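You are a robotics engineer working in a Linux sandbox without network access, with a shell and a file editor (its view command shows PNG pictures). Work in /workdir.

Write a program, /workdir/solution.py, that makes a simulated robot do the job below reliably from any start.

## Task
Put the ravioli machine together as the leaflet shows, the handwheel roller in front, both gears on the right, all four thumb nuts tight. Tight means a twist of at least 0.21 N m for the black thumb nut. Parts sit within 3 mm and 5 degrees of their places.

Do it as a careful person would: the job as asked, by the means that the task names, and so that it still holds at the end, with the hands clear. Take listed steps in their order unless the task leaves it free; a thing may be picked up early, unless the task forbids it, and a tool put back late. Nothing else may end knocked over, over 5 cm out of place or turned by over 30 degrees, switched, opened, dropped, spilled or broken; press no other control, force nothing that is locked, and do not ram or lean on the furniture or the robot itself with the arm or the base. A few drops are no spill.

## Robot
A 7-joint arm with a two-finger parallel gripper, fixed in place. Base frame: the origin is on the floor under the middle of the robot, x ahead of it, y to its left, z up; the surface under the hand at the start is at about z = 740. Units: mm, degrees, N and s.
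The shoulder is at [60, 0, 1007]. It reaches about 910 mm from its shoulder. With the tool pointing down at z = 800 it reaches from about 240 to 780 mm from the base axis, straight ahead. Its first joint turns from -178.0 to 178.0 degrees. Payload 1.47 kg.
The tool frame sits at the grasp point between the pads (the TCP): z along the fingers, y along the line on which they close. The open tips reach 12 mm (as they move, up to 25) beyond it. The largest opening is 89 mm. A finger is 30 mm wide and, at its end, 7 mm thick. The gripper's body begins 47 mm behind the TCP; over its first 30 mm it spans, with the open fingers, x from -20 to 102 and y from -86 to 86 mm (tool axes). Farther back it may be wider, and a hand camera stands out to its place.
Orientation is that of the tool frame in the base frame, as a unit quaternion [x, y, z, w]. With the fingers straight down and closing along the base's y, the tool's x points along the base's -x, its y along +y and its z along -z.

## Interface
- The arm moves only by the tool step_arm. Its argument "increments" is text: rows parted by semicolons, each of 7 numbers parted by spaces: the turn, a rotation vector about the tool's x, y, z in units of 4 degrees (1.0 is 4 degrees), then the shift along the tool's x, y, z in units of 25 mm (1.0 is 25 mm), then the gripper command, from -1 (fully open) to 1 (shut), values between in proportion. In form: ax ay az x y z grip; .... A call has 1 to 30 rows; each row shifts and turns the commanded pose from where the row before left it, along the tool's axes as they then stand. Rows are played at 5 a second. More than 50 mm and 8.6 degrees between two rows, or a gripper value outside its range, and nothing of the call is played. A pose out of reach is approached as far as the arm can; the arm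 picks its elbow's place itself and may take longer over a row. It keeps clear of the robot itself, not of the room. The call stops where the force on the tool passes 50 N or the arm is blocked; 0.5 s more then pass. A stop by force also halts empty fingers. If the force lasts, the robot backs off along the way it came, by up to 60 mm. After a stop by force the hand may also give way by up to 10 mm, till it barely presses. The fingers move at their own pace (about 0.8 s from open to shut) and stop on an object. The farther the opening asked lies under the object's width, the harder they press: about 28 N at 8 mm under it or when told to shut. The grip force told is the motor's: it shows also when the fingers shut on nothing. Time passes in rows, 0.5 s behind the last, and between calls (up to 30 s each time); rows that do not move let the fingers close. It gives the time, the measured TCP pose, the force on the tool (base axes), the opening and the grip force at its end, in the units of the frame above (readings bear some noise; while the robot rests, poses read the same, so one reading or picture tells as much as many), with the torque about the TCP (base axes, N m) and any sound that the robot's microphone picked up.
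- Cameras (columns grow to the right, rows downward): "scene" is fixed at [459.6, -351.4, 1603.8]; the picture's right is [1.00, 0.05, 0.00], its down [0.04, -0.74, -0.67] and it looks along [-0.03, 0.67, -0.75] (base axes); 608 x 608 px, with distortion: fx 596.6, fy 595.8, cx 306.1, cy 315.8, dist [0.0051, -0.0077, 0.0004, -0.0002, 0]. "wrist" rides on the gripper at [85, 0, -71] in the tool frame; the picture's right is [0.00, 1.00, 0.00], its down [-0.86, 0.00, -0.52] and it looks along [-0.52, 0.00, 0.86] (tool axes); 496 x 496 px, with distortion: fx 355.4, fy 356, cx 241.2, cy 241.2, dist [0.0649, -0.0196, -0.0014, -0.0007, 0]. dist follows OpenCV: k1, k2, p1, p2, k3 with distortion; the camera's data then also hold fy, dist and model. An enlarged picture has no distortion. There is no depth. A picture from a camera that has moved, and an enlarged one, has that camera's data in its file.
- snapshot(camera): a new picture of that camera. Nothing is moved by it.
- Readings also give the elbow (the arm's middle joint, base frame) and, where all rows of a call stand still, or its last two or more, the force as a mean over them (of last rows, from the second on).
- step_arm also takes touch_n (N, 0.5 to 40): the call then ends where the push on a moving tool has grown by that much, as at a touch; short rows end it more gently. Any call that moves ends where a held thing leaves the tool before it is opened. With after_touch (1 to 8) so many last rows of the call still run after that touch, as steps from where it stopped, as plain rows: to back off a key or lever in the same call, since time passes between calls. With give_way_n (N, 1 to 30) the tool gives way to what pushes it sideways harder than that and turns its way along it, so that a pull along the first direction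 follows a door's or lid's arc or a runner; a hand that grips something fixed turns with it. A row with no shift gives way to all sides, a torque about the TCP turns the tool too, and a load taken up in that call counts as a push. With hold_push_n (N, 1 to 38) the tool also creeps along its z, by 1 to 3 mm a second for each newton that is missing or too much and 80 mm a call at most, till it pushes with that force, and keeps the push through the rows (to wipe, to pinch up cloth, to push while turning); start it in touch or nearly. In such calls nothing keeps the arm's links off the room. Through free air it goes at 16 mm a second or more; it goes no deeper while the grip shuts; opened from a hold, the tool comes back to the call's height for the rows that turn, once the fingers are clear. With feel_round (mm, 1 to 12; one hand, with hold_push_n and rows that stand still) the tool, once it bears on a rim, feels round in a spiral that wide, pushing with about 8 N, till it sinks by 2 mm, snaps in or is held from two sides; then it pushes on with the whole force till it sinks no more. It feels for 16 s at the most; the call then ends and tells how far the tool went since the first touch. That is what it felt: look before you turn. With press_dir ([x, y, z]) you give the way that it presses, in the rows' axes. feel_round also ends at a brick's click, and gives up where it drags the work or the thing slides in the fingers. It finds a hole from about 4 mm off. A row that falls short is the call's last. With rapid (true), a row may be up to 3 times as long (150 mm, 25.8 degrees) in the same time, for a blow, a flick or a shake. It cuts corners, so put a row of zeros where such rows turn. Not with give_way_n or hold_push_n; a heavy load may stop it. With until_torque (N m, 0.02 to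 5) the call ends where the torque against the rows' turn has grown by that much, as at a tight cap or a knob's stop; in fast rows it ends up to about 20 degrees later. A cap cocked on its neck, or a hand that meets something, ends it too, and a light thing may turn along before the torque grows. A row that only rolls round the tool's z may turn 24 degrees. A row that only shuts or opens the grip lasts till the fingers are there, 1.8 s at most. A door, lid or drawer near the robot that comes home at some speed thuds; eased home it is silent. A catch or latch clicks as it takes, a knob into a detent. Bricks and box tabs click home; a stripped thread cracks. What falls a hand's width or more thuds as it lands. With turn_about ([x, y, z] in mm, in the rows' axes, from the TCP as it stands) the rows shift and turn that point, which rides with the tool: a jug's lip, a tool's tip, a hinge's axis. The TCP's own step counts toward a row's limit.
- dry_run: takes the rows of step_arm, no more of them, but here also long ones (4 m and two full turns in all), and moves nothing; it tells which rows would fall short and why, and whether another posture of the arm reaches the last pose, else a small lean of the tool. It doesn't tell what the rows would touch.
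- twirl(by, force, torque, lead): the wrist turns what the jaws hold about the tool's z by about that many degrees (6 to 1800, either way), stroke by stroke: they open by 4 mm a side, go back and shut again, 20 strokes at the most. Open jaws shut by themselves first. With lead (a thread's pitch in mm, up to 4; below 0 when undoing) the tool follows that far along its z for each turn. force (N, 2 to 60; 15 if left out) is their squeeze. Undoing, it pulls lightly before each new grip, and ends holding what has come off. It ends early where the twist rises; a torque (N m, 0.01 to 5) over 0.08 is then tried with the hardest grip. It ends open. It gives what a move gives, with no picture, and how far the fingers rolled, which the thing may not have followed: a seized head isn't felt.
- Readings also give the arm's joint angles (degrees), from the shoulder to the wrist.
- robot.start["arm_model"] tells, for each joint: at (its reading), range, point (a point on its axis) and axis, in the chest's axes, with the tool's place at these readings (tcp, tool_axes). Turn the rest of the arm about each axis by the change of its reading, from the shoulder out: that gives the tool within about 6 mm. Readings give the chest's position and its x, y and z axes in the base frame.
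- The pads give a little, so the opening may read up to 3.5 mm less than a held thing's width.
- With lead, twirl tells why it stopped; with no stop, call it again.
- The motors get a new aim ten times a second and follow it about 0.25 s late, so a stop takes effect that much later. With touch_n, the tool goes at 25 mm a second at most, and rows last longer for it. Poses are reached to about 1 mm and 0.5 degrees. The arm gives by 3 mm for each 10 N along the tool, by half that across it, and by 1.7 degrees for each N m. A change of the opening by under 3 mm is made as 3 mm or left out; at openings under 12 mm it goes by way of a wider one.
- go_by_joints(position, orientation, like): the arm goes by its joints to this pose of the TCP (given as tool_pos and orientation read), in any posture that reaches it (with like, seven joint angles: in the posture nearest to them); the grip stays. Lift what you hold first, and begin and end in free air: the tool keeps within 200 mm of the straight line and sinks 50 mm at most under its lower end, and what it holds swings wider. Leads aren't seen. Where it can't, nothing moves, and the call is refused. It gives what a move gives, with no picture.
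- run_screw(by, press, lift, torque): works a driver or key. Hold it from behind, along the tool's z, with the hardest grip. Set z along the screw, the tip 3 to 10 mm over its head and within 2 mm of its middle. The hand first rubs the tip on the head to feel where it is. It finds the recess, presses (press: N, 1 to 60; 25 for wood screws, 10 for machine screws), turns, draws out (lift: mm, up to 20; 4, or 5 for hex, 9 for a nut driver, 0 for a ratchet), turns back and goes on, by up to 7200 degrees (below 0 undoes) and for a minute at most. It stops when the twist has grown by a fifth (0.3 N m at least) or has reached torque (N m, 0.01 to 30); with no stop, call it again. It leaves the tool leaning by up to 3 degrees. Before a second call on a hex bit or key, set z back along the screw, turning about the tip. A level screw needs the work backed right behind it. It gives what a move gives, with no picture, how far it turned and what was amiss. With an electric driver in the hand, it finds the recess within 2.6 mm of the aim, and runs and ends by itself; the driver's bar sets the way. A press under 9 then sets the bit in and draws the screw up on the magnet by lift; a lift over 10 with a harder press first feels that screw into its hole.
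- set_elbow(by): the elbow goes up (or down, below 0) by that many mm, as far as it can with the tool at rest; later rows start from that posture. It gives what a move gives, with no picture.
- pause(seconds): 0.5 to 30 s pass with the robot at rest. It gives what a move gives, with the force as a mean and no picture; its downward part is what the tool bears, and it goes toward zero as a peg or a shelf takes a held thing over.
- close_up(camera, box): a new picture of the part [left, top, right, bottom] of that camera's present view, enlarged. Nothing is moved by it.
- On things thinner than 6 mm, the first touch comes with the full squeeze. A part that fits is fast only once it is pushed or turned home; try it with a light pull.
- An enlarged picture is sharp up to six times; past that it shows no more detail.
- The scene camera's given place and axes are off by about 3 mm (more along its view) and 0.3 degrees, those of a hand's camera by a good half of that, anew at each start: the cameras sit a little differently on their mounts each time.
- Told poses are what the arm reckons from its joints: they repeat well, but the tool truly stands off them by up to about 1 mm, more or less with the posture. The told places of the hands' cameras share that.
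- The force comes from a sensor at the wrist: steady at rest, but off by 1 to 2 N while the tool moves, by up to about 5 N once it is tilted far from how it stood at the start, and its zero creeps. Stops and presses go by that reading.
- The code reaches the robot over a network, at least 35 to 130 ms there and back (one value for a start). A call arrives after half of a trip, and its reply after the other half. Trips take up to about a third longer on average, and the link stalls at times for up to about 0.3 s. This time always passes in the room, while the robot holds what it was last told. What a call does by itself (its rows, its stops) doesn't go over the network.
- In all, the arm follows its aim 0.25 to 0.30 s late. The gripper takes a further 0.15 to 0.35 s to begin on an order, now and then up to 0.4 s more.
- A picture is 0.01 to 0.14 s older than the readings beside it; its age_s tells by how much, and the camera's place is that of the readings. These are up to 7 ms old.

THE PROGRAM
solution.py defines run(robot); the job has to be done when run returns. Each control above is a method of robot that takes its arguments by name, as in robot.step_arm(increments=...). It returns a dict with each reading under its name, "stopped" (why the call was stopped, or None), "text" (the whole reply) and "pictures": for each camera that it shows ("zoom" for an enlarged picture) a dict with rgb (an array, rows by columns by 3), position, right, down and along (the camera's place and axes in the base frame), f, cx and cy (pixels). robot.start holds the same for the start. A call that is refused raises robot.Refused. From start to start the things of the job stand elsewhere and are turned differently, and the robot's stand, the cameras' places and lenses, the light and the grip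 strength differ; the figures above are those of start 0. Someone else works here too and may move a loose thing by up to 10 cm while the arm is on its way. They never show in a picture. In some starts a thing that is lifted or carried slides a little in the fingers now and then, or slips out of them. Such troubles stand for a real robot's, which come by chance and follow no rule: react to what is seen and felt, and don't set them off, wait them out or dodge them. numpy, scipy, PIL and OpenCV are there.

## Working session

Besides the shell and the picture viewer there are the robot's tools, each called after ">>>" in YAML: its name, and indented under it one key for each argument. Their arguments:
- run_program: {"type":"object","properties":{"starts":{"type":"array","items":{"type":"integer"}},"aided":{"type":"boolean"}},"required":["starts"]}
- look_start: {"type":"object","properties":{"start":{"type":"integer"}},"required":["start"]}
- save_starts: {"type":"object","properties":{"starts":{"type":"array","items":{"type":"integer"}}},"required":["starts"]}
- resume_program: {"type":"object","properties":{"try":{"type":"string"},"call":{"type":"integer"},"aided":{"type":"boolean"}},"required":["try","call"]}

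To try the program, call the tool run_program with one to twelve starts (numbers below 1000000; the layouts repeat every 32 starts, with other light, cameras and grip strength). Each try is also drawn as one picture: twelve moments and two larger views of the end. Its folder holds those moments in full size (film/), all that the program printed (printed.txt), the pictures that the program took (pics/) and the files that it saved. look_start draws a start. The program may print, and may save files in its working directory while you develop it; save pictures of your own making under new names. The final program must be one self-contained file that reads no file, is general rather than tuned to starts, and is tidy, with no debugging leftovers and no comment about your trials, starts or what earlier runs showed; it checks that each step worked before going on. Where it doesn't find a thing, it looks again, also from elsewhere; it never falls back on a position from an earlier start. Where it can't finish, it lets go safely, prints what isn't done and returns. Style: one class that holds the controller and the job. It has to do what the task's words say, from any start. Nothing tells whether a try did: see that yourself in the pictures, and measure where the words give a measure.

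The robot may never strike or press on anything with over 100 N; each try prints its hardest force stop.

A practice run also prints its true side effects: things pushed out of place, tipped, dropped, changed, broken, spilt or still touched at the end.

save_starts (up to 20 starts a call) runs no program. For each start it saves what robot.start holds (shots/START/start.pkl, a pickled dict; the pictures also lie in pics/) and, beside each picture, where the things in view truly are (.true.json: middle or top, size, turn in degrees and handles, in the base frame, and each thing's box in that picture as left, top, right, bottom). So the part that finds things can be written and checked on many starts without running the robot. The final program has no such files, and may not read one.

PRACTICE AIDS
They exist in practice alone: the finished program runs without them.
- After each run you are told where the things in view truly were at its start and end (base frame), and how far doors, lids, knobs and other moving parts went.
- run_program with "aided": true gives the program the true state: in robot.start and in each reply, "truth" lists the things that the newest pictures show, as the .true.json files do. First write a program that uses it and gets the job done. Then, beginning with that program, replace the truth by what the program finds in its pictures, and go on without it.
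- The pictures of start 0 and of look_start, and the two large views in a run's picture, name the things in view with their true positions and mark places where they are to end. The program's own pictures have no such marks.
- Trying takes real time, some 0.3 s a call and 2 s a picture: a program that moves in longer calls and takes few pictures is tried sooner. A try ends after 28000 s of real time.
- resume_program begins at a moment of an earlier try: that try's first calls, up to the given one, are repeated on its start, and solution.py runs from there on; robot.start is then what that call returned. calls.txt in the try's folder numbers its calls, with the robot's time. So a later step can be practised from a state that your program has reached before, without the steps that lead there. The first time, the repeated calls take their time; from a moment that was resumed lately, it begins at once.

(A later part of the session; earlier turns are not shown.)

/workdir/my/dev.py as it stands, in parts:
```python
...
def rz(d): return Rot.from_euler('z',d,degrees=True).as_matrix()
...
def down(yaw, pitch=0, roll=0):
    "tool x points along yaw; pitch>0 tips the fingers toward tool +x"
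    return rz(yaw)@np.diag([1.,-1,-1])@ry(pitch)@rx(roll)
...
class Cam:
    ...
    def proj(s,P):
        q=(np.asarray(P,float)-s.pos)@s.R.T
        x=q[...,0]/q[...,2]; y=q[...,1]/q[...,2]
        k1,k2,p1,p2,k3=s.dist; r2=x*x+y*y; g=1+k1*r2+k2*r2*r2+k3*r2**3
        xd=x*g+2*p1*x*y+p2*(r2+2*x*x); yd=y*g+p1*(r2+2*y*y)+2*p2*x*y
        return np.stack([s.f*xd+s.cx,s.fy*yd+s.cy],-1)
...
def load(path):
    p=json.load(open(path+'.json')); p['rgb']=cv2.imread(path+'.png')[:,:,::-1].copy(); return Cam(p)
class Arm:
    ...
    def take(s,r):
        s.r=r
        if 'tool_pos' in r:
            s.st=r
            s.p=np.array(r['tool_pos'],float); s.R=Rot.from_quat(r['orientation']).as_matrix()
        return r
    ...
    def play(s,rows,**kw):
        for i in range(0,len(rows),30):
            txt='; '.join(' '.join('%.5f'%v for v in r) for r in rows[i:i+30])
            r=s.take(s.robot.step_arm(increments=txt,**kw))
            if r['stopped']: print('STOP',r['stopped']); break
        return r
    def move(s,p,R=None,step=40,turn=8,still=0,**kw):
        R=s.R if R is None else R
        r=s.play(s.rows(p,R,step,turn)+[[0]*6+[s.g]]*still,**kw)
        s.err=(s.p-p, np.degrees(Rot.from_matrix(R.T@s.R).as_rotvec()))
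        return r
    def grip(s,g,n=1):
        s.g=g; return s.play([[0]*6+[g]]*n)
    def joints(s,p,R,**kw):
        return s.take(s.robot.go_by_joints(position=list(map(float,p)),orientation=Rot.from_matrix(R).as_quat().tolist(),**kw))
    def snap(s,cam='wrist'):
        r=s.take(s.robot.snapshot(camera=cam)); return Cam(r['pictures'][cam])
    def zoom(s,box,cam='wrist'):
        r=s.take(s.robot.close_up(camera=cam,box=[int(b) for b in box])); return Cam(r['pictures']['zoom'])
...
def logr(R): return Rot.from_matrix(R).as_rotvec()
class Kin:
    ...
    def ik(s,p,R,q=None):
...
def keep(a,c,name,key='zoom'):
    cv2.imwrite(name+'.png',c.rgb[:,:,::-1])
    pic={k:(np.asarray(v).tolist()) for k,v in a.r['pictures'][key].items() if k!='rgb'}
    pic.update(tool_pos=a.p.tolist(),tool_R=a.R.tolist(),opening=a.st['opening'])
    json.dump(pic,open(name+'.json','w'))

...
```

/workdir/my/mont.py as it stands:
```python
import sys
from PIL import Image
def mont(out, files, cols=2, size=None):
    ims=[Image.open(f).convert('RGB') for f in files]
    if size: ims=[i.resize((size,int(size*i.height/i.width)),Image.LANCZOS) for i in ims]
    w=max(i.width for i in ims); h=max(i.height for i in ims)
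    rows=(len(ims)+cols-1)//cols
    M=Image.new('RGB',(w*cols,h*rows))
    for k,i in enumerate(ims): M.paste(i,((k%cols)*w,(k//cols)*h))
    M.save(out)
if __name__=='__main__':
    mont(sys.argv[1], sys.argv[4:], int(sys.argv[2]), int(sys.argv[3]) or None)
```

View /workdir/my/a.png

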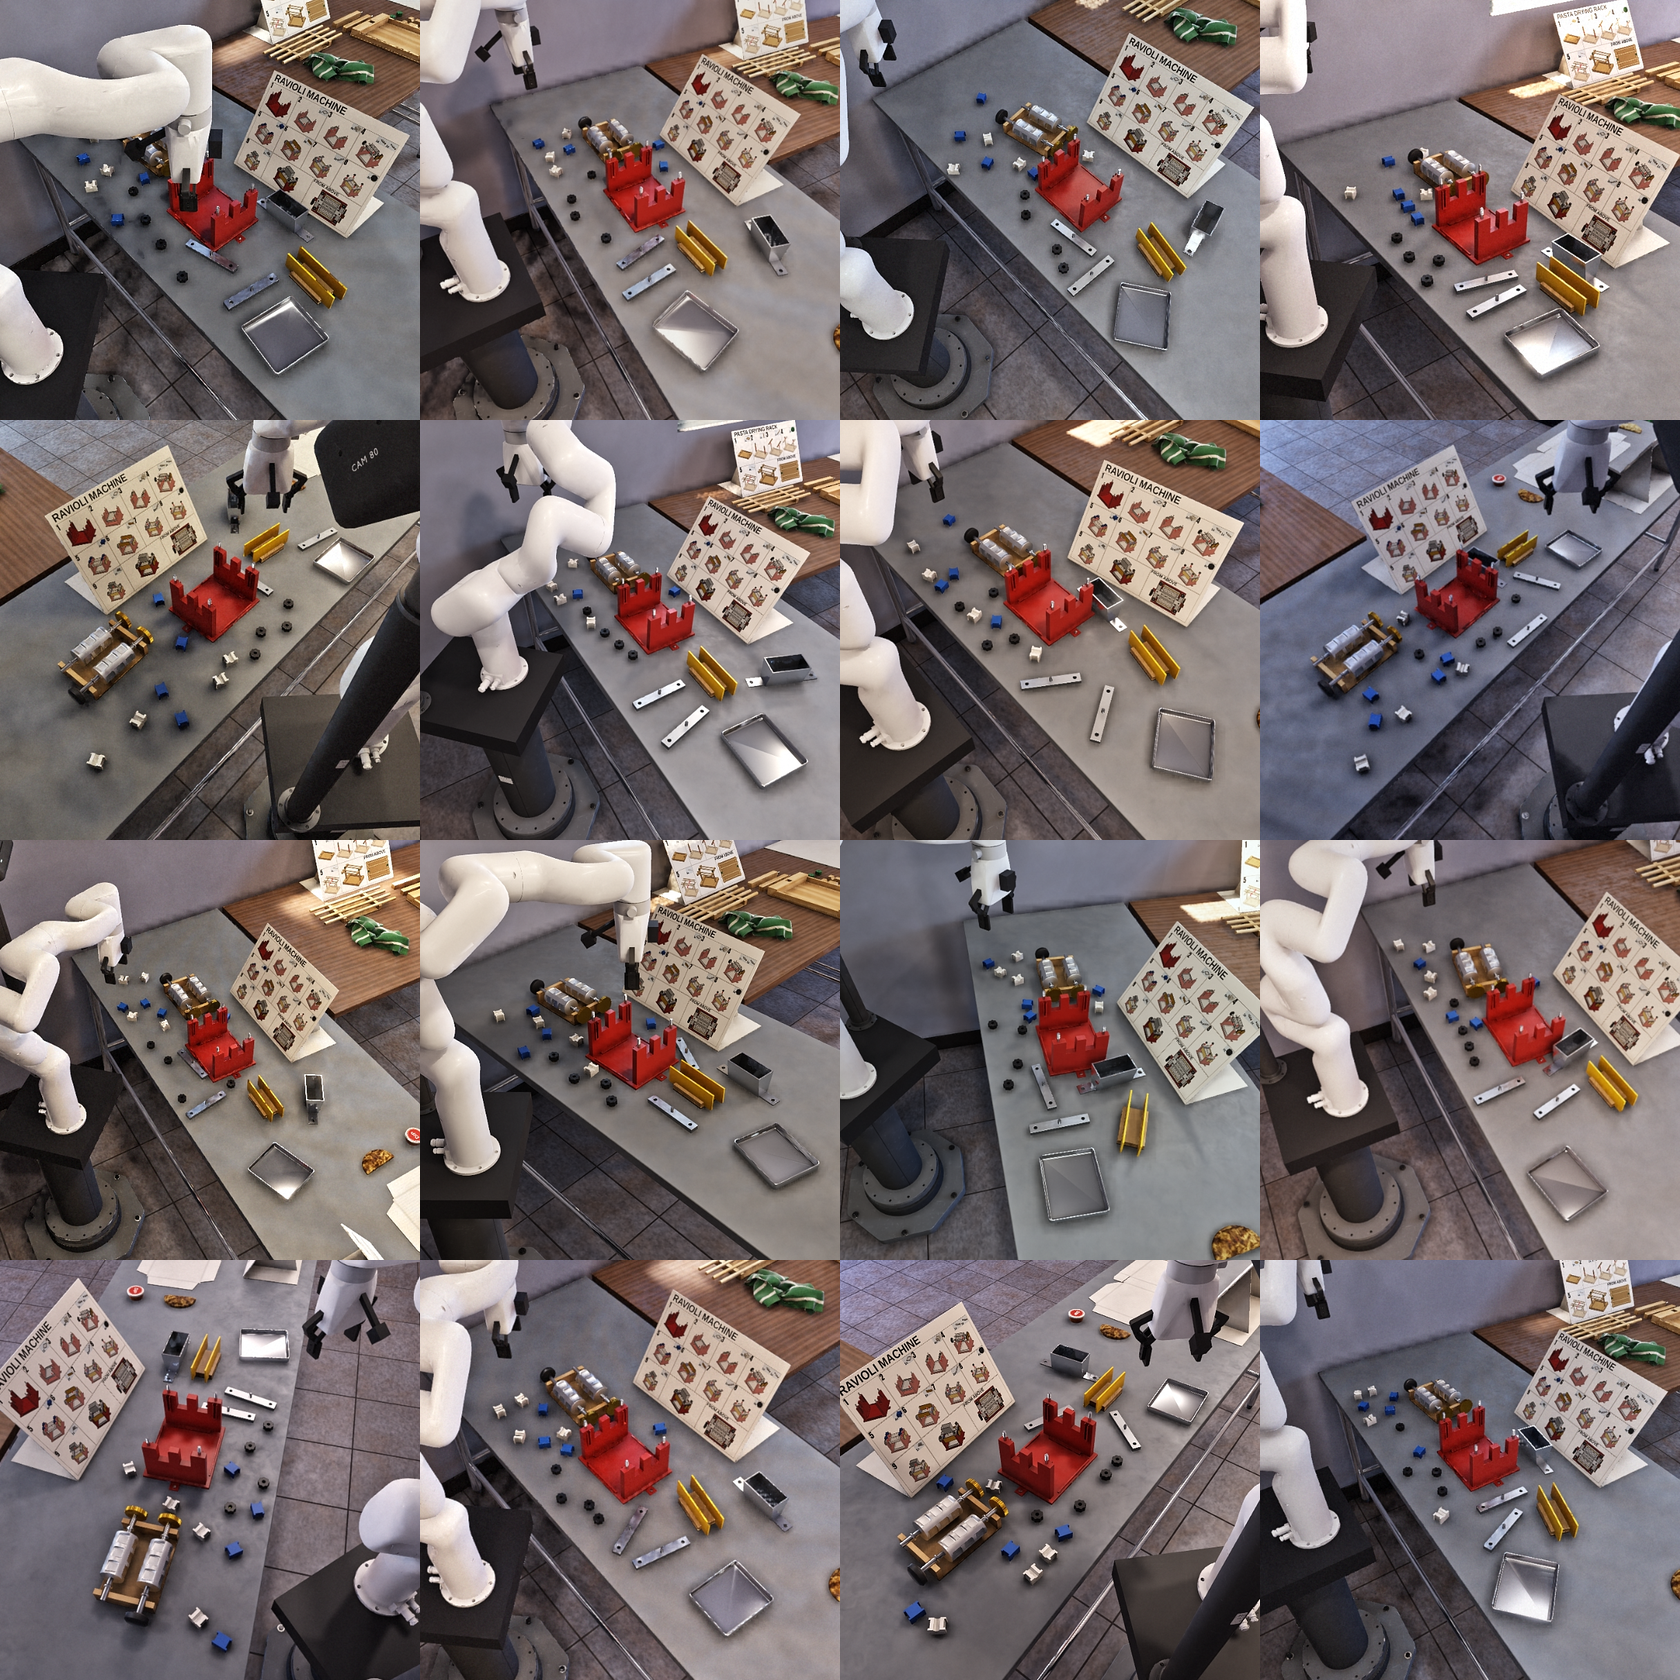

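View /workdir/my/b.png

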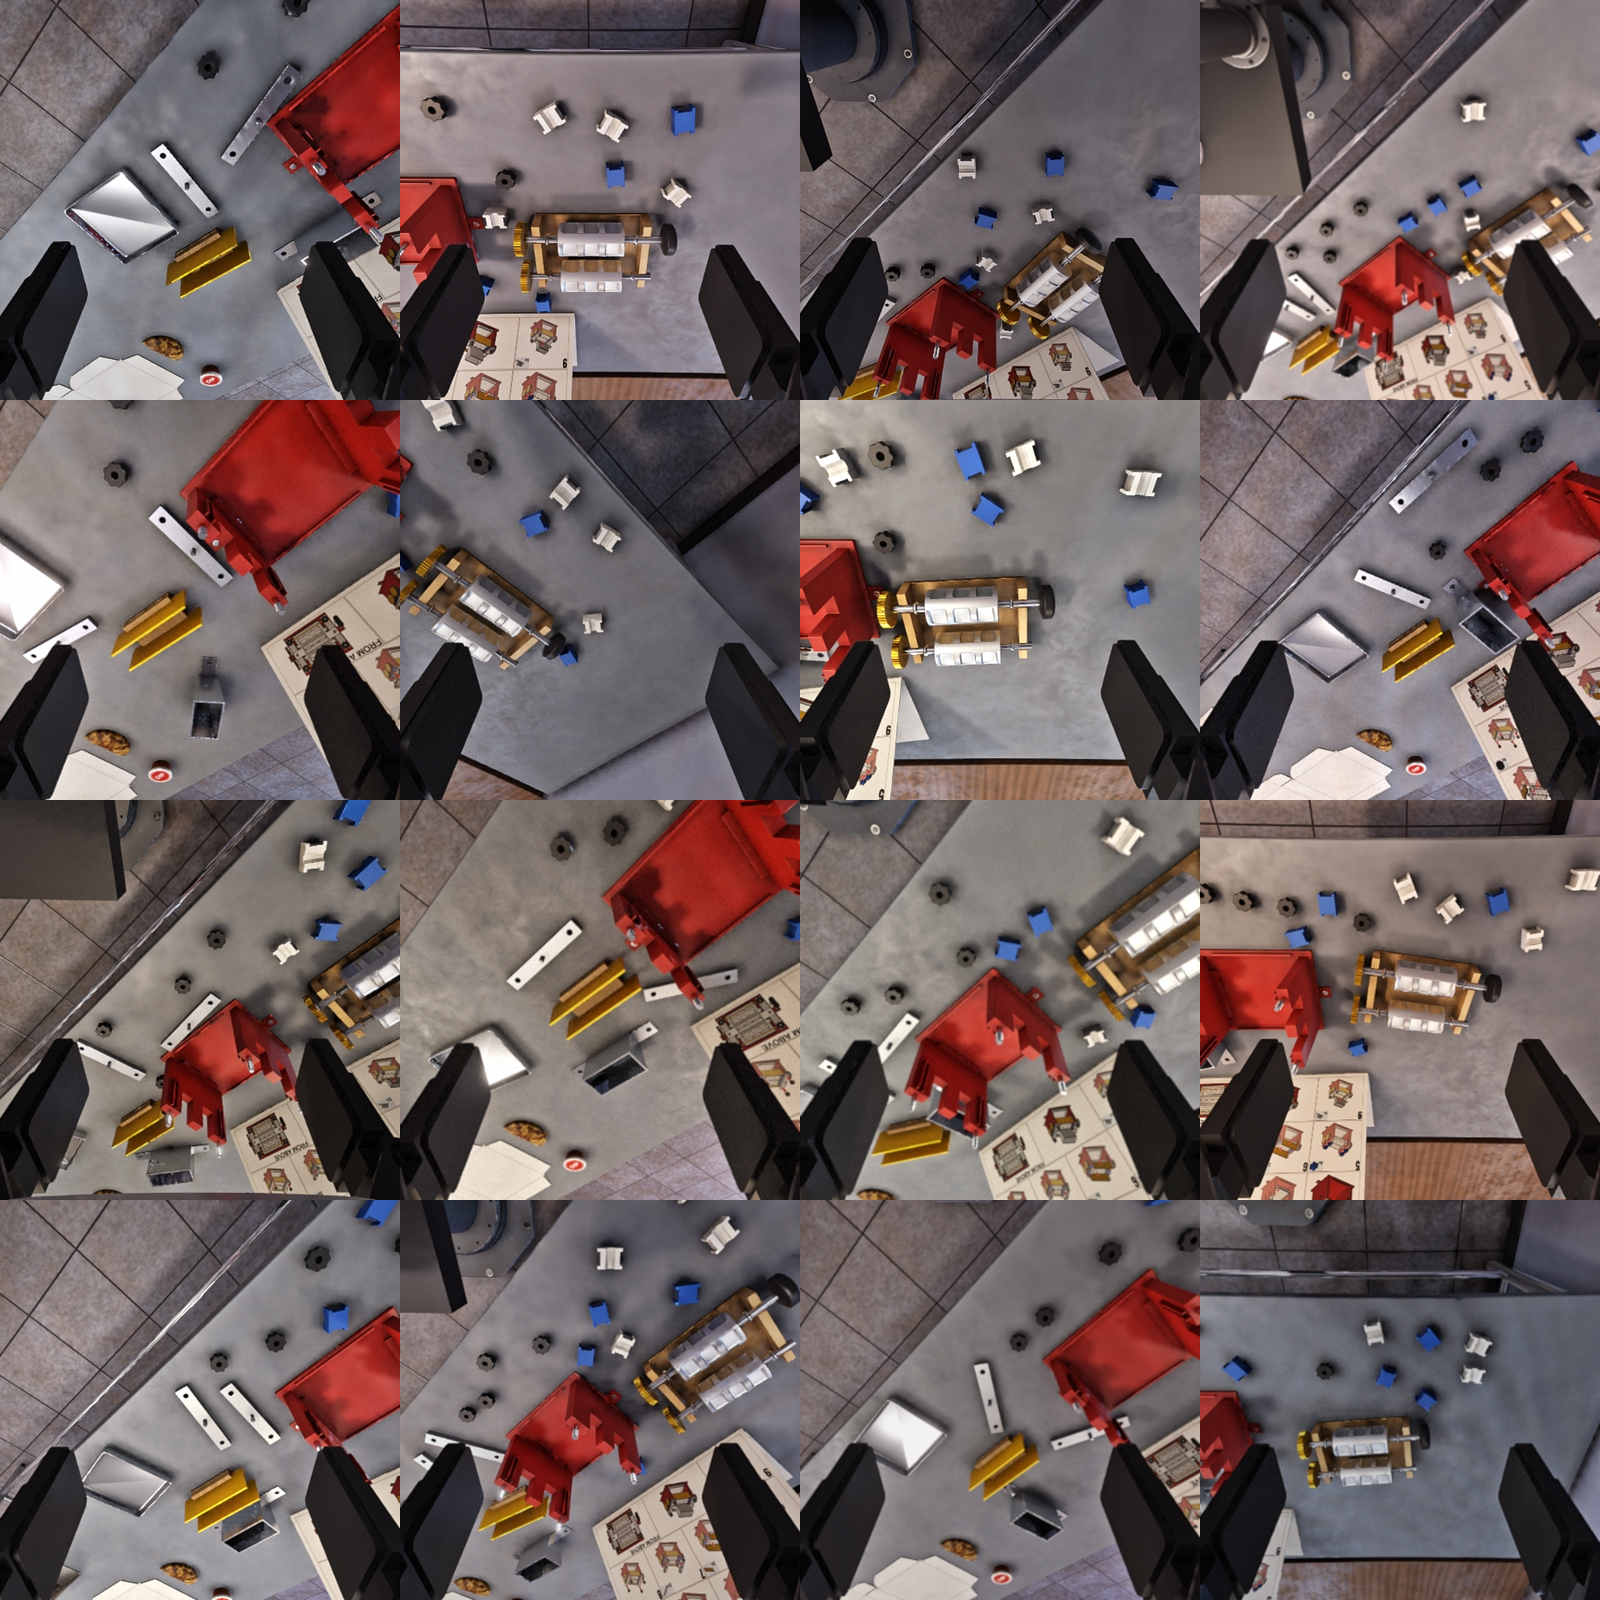

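```bash
cd /workdir/my; python3 - <<'E'
import json,pickle,numpy as np
def things(s):
    out=[]
    for c in('scene','wrist'):
        for t in json.load(open(f'../shots/{s}/pics/000_{c}.true.json'))['things']:
            if not any(np.allclose(t['centre'],u['centre'],atol=2) for u in out): out.append(t)
    return out
for t in sorted(things(6),key=lambda t:t['name']): print(t['name'],t['centre'],t['yaw'],t['tilt'])
print(pickle.load(open('frame2.pkl','rb')))
for s in range(16): print(s,len(things(s)),sorted(set(t['name'] for t in things(s))-{'white lower bearing','blue upper bearing','black thumb nut','clamp bar','catch pan','yellow finger guard','filling hopper','plain roller','handwheel roller'}))
E
cat ../runs/005_start6/solution.py | head -50; python3 mont.py a.png 3 496 ../runs/005_start6/v3[2-6]*.png ../runs/005_start6/v19*.png
```

```text
blue upper bearing [367.0, 314.0, 751.0] -70.0 0
blue upper bearing [549.0, 553.0, 751.0] -67.0 0
blue upper bearing [422.0, 333.0, 751.0] -33.0 0
blue upper bearing [407.0, 101.0, 751.0] 137.0 0
catch pan [514.0, -460.0, 750.0] -55.0 0
clamp bar [432.0, -284.0, 754.0] -58.0 0
clamp bar [396.0, -138.0, 754.0] -122.0 0
filling hopper [664.0, -44.0, 772.0] 84.0 0
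handwheel roller [552.0, 303.0, 776.0] -87.0 2
plain roller [632.0, 293.0, 776.0] -87.0 2
white lower bearing [363.0, 374.0, 751.0] 22.0 0
white lower bearing [375.0, 159.0, 751.0] -72.0 0
white lower bearing [392.0, 516.0, 751.0] -4.0 0
white lower bearing [420.0, -51.0, 751.0] -53.0 0
yellow finger guard [614.0, -253.0, 771.0] -104.0 0
yellow finger guard [653.0, -263.0, 771.0] -104.0 0
({'x': np.float64(550.1883922290245), 'y': np.float64(49.53618768190094), 'z': np.float64(741.0466081836595), 'yaw': np.float64(-89.98887504670066), 'py': np.float64(74.99025546852027), 'bt': np.float64(10.899603523854985), 'H': np.float64(118.6123319403586), 'yc': np.float64(26.554798666550404), 'w': np.float64(26.969480677693575), 'cy': np.float64(1.9273290677452708), 'cz': np.float64(2.3149657585636363), 'zs': np.float64(74.63521467704602), 'xi': np.float64(77.2971788522357), 'xo': np.float64(93.06747899525878), 'bx': np.float64(100.06181905243356), 'by': np.float64(83.50182740172382), 'sx': np.float64(85.17428337106725), 'sy': np.float64(60.139234782233665), 'sh': np.float64(146.8354776006693), 'sr': np.float64(4.014230758522168), 'st': np.float64(3.009521033620856), 'gy': np.float64(60.1647862601336), 'gw': np.float64(5.069683725591562), 'go': np.float64(11.997845421060909), 'gx': np.float64(71.30578560378699), 'gz': np.float64(60.76824508914304), 'gt': 113, 'rx0': np.float64(66.79189122561742), 'rx1': 77.5, 'rxl': np.float64(49.90257065048153), 'rh': np.float64(10.962619633646991), 'ryl': np.float64(65.93281703265386), 'ry0': np.float64(77.08133765098634), 'ry1': np.float64(80.50502647802209)}, array([ 0.83543078,  0.55738447, -2.37654397,  0.02333797, -0.11976674,
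        0.20319268]))
0 16 []
1 16 []
2 16 []
3 16 []
4 16 []
5 16 []
6 16 []
7 16 []
8 16 []
9 16 []
10 16 []
11 16 []
12 16 []
13 16 []
14 16 []
15 16 []
import sys; sys.path.insert(0,'/workdir/my')
from dev import *
def run(robot):
    a=Arm(robot)
    a.move([430,200,1060],down(90)); a.move([430,200,1060],down(0))
    log=[]
    def view(name,T,yaw,pitch,d,size):
        R=down(yaw,pitch); p=a.aim(T,d,R)
        mid=(a.p+p)/2; mid[2]=max(mid[2],960)
        a.move(mid,Rot.from_matrix([a.R,R]).mean().as_matrix())
        r=a.move(p,R,still=2)
        h=min(235,355*size/2/d)
        c=a.zoom([241-h,241-h,241+h,241+h])
        cv2.imwrite(f'v{len(log):02d}_{name}.png',c.rgb[:,:,::-1])
        q=dict(r=None)
        pic={k:(np.asarray(v).tolist()) for k,v in a.r['pictures']['zoom'].items() if k!='rgb'}
        pic['tool_pos']=a.p.tolist(); pic['tool_R']=a.R.tolist()
        json.dump(pic,open(f'v{len(log):02d}_{name}.json','w'))
        log.append(name); print(name,yaw,pitch,a.err,r['joint angles'])
    F=np.array([546,56,830.])
    for yaw,pitch in ((0,31),(60,10),(130,0),(-60,10),(-130,0)):
        view('frame',F,yaw,pitch,330,290)
    L=F+[0,85,10]; Rr=F+[0,-85,10]
    view('frameL',L,-90,-15,250,190); view('frameL',L,90,-15,250,190); view('frameL',L,0,31,230,190)
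    view('frameR',Rr,90,-15,250,190); view('frameR',Rr,-90,-15,250,190); view('frameR',Rr,0,31,230,190)
    for yaw,pitch in ((0,31),(130,-20),(-120,-20)):
        view('white',[392,516,751],yaw,pitch,200,60)
    for yaw,pitch in ((0,31),(120,-20),(-150,-20)):
        view('blue',[549,553,751],yaw,pitch,200,60)
    for yaw,pitch in ((0,31),(90,0),(-90,10),(160,-20)):
        view('rollers',[590,300,776],yaw,pitch,300,290)
    view('rollers',[590,380,776],0,31,220,160);view('rollers',[590,215,776],0,31,220,160)
    for yaw,pitch in ((0,31),(-90,10),(90,20)):
        view('hopper',[664,-44,772],yaw,pitch,300,230)
    for yaw,pitch in ((0,31),(-90,0),(-160,-15)):
        view('guards',[633,-258,771],yaw,pitch,260,190)
    for yaw,pitch in ((0,31),(-90,0),(-150,-20)):
        view('bar',[432,-284,750],yaw,pitch,220,170)
    for yaw,pitch in ((-40,31),(-140,-15),(40,-15)):
        view('pan',[514,-460,750],yaw,pitch,260,220)
    for yaw,pitch in ((0,31),(-120,-20),(120,-20)):
        view('nut',[345,50,750],yaw,pitch,200,70)
```

View /workdir/my/a.png

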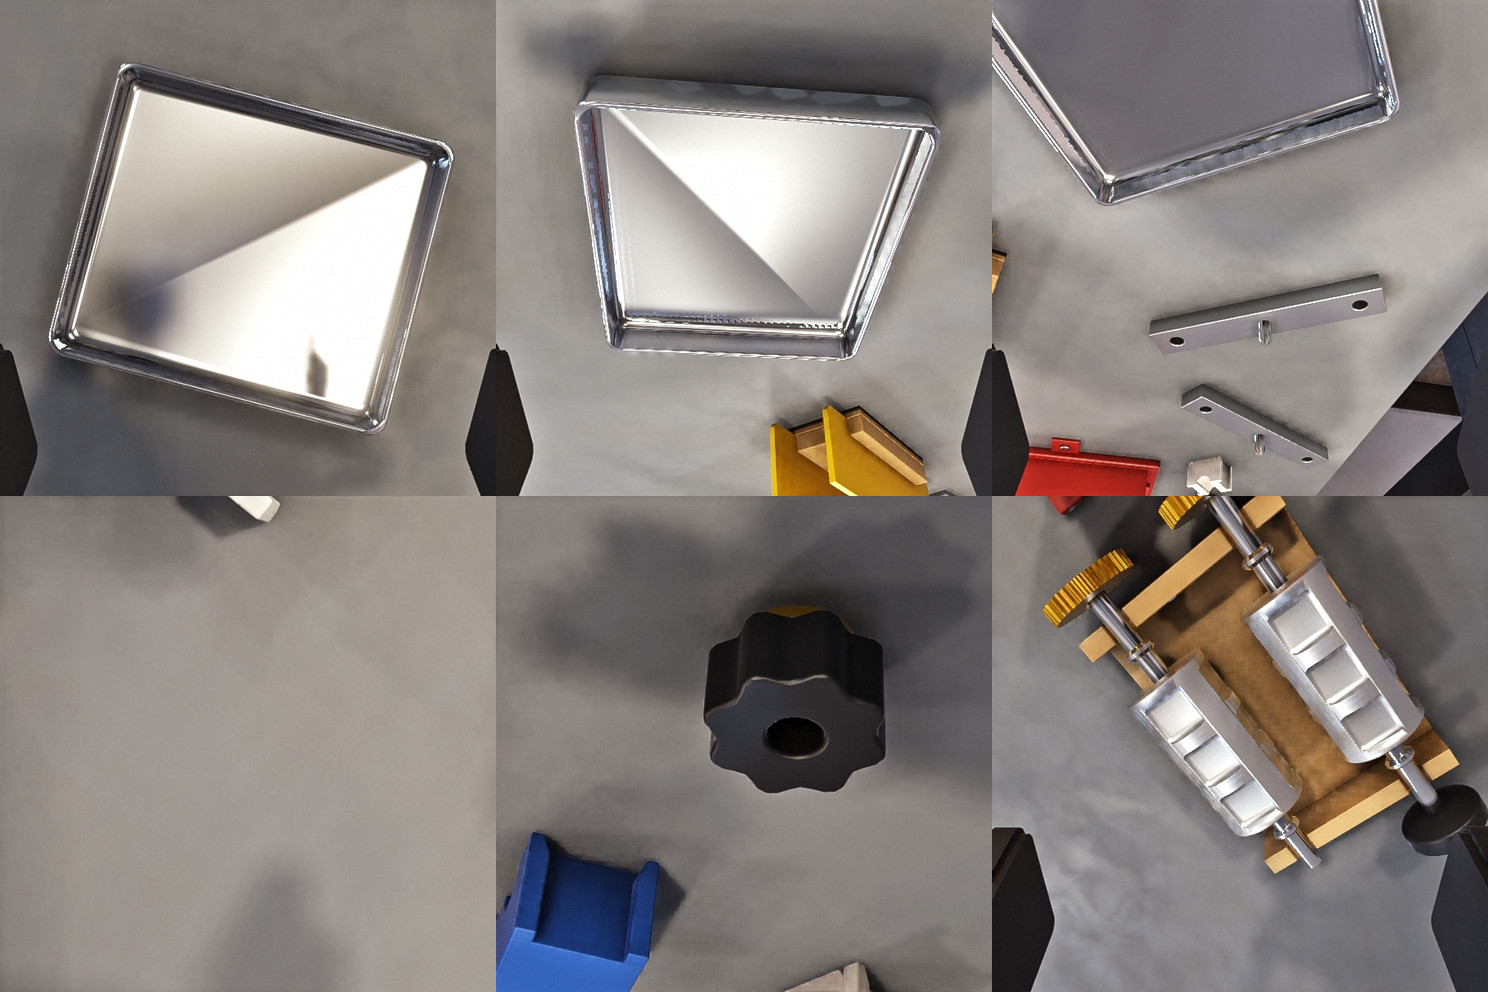

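```bash
cd /workdir/my; cat > ex.py <<'E'
from dev import *
def T(p,R=np.eye(3)):
    M=np.eye(4); M[:3,:3]=R; M[:3,3]=p; return M
inv=np.linalg.inv
def tip(w): return -24.9+np.sqrt(2500-(w/2-10.5)**2)
def G(p,yaw,w,pitch=0,roll=0):
    R=down(yaw,pitch,roll); return T(np.array(p,float)-R[:,2]*tip(w),R)
F=T([550.2,49.5,740],rz(-90))
def up(M,d): return T([0,0,d])@M
S0=pickle.load(open('/workdir/shots/6/start.pkl','rb'))
class X(Arm):
    def __init__(s,robot,g=-1):
        Arm.__init__(s,robot); s.k=Kin(S0); s.g=g; s.n=0
        if not hasattr(s,'p'): s.take(robot.pause(seconds=0.5))
    @property
    def M(s): return T(s.p,s.R)
    def say(s,tag,M=None):
        r=s.st; e=''
        if M is not None: e='err %s %s'%(s.p-M[:3,3],np.degrees(logr(s.R@M[:3,:3].T)))
        print('%6.1f'%r['time_s'],tag,'F',r['wrist_force'],'Tq',r['torque'],'w',r['opening'],'gf',r['gripper_force'],e,'| ',r['stopped'] or '', [l for l in r['text'].split('\n') if l.split(':')[0] not in ('time_s','tool_pos','orientation','wrist_force','torque','opening','gripper_force','joint angles','elbow','chest position','chest axes','truth')])
    def q(s,M):
        q=s.k.ik(M[:3,3],M[:3,:3])
        if q is not None: q[6]=(q[6]+180)%360-180
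        return q
    def go(s,M,tag='go'):
        q=s.q(M); assert q is not None,('no ik',M)
        s.joints(M[:3,3],M[:3,:3],like=[float(v) for v in q]); s.say(tag+' '+str(q.round(0)),M)
    def to(s,M,tag='to',**kw):
        r=s.move(M[:3,3],M[:3,:3],**kw); s.say(tag,M); return r
    def w(s,w,tag='grip'):
        s.grip(float(np.clip(1-w/44.4,-1,1))); s.say(tag)
    def pic(s,name,cam='wrist'):
        c=s.snap(cam); keep(s,c,f'v{s.n:02d}_{name}',cam); s.n+=1
        return s.r.get('truth')
    def side(s,name,P,size=250):
        sc=Cam(S0['pictures']['scene']); uv=sc.proj(P); h=sc.f*size/2/np.linalg.norm(P-sc.pos)
        c=s.zoom([uv[0]-h,uv[1]-h,uv[0]+h,uv[1]+h],'scene'); keep(s,c,f'v{s.n:02d}_{name}'); s.n+=1
        return s.r.get('truth')
    def best(s,P,Gs,Tg):
        "choose flip"
        o=[]
        for g in Gs:
            for f1 in (0,180):
                a=P@T([0,0,0],rz(f1))@g; qa=s.q(a)
                for f2 in (0,180):
                    b=Tg@T([0,0,0],rz(f2))@g; qb=s.q(b)
                    if qa is not None and qb is not None: o.append((abs(qa[6])+abs(qb[6]),len(o),a,b))
        return min(o)[2:]
    def pick(s,A,wo,h=200):
        s.w(wo); s.go(up(A,h)); s.to(up(A,25),still=1); s.to(A,'down',touch_n=10); s.w(0,'shut'); s.to(up(A,20),step=10,still=2); s.to(up(A,h))
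def tr(truth,name):
    for t in truth or []:
        if name in t['name']:
            c=(inv(F)@np.r_[t['centre'],1])[:3]; print('   truth',t['name'],t['centre'],'inF',c,'yaw',t['yaw']+90,'tilt',t['tilt'])
E
cat > ../solution.py <<'E'
import sys; sys.path.insert(0,'/workdir/my')
from ex import *
def run(robot):
    a=X(robot)
    a.go(T([450,0,1000],down(0)))
    M=a.M
    for i in range(2): a.play([[0]*6+[-1]]); a.say('zero',M)
    a.play([[0,0,0,2,0,0,-1]]); a.say('50mm',M)
    a.play([[0,0,0,-2,0,0,-1]]); a.say('back',M)
    a.play([[0]*6+[-1]]); a.say('zero',M)
    # pan
    P=T([514,-460,740],rz(-55)); g=G([0,-74,7],0,2)
    a.pick(P@g,20)
    tr(a.pic('pan'),'pan')
    B=F@T([0,-22,8])@g
    a.go(up(B,200)); a.to(up(B,20),still=1); a.side('pan',F[:3,3]+[0,0,40]); a.to(B,'down',touch_n=4)
    a.play([[0]*6+[a.g]]*2); a.say('rest',B)
    a.w(14); tr(a.side('pan',F[:3,3]+[0,0,40]),'pan'); a.to(up(B,40)); a.w(0)
    C=F@G([0,-110,20],90+180,0,pitch=-30)
    C=F@G([0,-110,20],90,0,pitch=20)
    a.go(up(C,60)); a.to(C); a.to(F@T([0,25,0])@inv(F)@C,'push',touch_n=6); print(inv(F)@a.M)
    tr(a.side('pan',F[:3,3]+[0,0,40]),'pan'); a.to(C); a.to(up(C,220))
    for (x,y,yaw),(sx,sy) in zip([(363,374,22),(375,159,-72),(392,516,-4),(420,-51,-53)],[(-1,1),(1,1),(-1,-1),(1,-1)]):
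        P=T([x,y,740],rz(yaw)); A,B=a.best(P,[G([0,0,8],90,25)],F@T([85*sx,26.5*sy,76]))
        a.pick(A,36); a.go(up(B,130)); a.to(up(B,52),still=2); a.pic('white'); a.to(up(B,-2),'down',touch_n=6)
        a.w(36); a.to(up(B,130)); 
    tr(a.side('white',F[:3,3]+[0,0,70]),'')
E
```

```text
(no output)
```

>>> run_program:
  starts: [6]
  aided: true

```text
start 6: the program ran to its end; ended at 121 s after 82 calls; force stops 0; side effects: none; picture: runs/008_start6/film.png
truly, at the start (base frame, mm): white lower bearing middle [363.0, 374.0, 751.0], turned 22.0 degrees; blue upper bearing middle [367.0, 314.0, 751.0], turned -70.0 degrees; white lower bearing middle [375.0, 159.0, 751.0], turned -72.0 degrees; blue upper bearing middle [549.0, 553.0, 751.0], turned -67.0 degrees; white lower bearing middle [392.0, 516.0, 751.0], turned -4.0 degrees; blue upper bearing middle [422.0, 333.0, 751.0], turned -33.0 degrees; white lower bearing middle [420.0, -51.0, 751.0], turned -53.0 degrees; blue upper bearing middle [407.0, 101.0, 751.0], turned 137.0 degrees; handwheel roller middle [552.0, 303.0, 776.0], turned -87.0 degrees; plain roller middle [632.0, 293.0, 776.0], turned -87.0 degrees; catch pan middle [514.0, -460.0, 750.0], turned -55.0 degrees; yellow finger guard middle [614.0, -253.0, 771.0], turned -104.0 degrees; clamp bar middle [432.0, -284.0, 754.0], turned -58.0 degrees; yellow finger guard middle [653.0, -263.0, 771.0], turned -104.0 degrees; clamp bar middle [396.0, -138.0, 754.0], turned -122.0 degrees; filling hopper middle [664.0, -44.0, 772.0], turned 84.0 degrees
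truly, at the end (base frame, mm): white lower bearing middle [576.0, 135.0, 827.0], turned -90.0 degrees; blue upper bearing middle [367.0, 314.0, 751.0], turned -70.0 degrees; white lower bearing middle [354.0, 143.0, 751.0], turned -72.0 degrees; blue upper bearing middle [549.0, 553.0, 751.0], turned -67.0 degrees; white lower bearing middle [524.0, 135.0, 827.0], turned -90.0 degrees; blue upper bearing middle [422.0, 333.0, 751.0], turned -33.0 degrees; white lower bearing middle [523.0, -35.0, 827.0], turned -90.0 degrees; blue upper bearing middle [407.0, 101.0, 751.0], turned 137.0 degrees; handwheel roller middle [552.0, 303.0, 776.0], turned -87.0 degrees; plain roller middle [632.0, 293.0, 776.0], turned -87.0 degrees; catch pan middle [534.0, 50.0, 761.0], turned -90.0 degrees; yellow finger guard middle [614.0, -253.0, 771.0], turned -104.0 degrees; clamp bar middle [432.0, -284.0, 754.0], turned -58.0 degrees; yellow finger guard middle [653.0, -263.0, 771.0], turned -104.0 degrees; clamp bar middle [396.0, -138.0, 754.0], turned -122.0 degrees; filling hopper middle [664.0, -44.0, 772.0], turned 84.0 degrees
e: [0.62, -0.23, -0.57]', "joints allow a turn about the tool's z of: [180.0, -170.0]"]
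STOP stopped in row 2: the force on the tool changed by as much as was asked; the commanded pose now lies on the row's line, as far along as the tool got
 118.3 down F [0.1, -0.2, 1.2] Tq [0.04, 0.08, -0.01] w 24.9 gf 27.7 err [0.1  0.1  4.44] [-0.23  0.11  0.11] |  stopped in row 2: the force on the tool changed by as much as was asked; the commanded pose now lies on the row's line, as far along as the tool got ["joints allow a turn about the tool's z of: [180.0, -170.0]", "stopped in row 2: the force on the tool changed by as much as was asked; the commanded pose now lies on the row's line, as far along as the tool got"]
 119.5 grip F [0.1, -0.2, 0.3] Tq [0.04, 0.03, -0.01] w 35.6 gf 0.0  |   ['mean force: [0.27, -0.21, 0.37]', "joints allow a turn about the tool's z of: [180.0, -170.0]"]
 120.9 to F [0.1, 0.2, 0.2] Tq [-0.05, 0.02, -0.02] w 35.6 gf 0.1 err [-0.5  -1.   -0.06] [0.23 0.   0.11] |   ["joints allow a turn about the tool's z of: [180.0, -170.0]"]
   truth white lower bearing [576.0, 135.0, 827.0] inF [-85.5  25.8  87. ] yaw 0.0 tilt 0
   truth blue upper bearing [367.0, 314.0, 751.0] inF [-264.5 -183.2   11. ] yaw 20.0 tilt 0
   truth white lower bearing [354.0, 143.0, 751.0] inF [ -93.5 -196.2   11. ] yaw 18.0 tilt 0
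   truth blue upper bearing [549.0, 553.0, 751.0] inF [-503.5   -1.2   11. ] yaw 23.0 tilt 0
   truth white lower bearing [524.0, 135.0, 827.0] inF [-85.5 -26.2  87. ] yaw 0.0 tilt 0
   truth blue upper bearing [422.0, 333.0, 751.0] inF [-283.5 -128.2   11. ] yaw 57.0 tilt 0
   truth white lower bearing [523.0, -35.0, 827.0] inF [ 84.5 -27.2  87. ] yaw 0.0 tilt 0
   truth blue upper bearing [407.0, 101.0, 751.0] inF [ -51.5 -143.2   11. ] yaw 227.0 tilt 0
   truth handwheel roller [552.0, 303.0, 776.0] inF [-253.5    1.8   36. ] yaw 3.0 tilt 2
   truth plain roller [632.0, 293.0, 776.0] inF [-243.5   81.8   36. ] yaw 3.0 tilt 2
   truth catch pan [534.0, 50.0, 761.0] inF [ -0.5 -16.2  21. ] yaw 0.0 tilt 2
   truth yellow finger guard [614.0, -253.0, 771.0] inF [302.5  63.8  31. ] yaw -14.0 tilt 0
   truth clamp bar [432.0, -284.0, 754.0] inF [ 333.5 -118.2   14. ] yaw 32.0 tilt 0
   truth yellow finger guard [653.0, -263.0, 771.0] inF [312.5 102.8  31. ] yaw -14.0 tilt 0
   truth clamp bar [396.0, -138.0, 754.0] inF [ 187.5 -154.2   14. ] yaw -32.0 tilt 0
   truth filling hopper [664.0, -44.0, 772.0] inF [ 93.5 113.8  32. ] yaw 174.0 tilt 0
```

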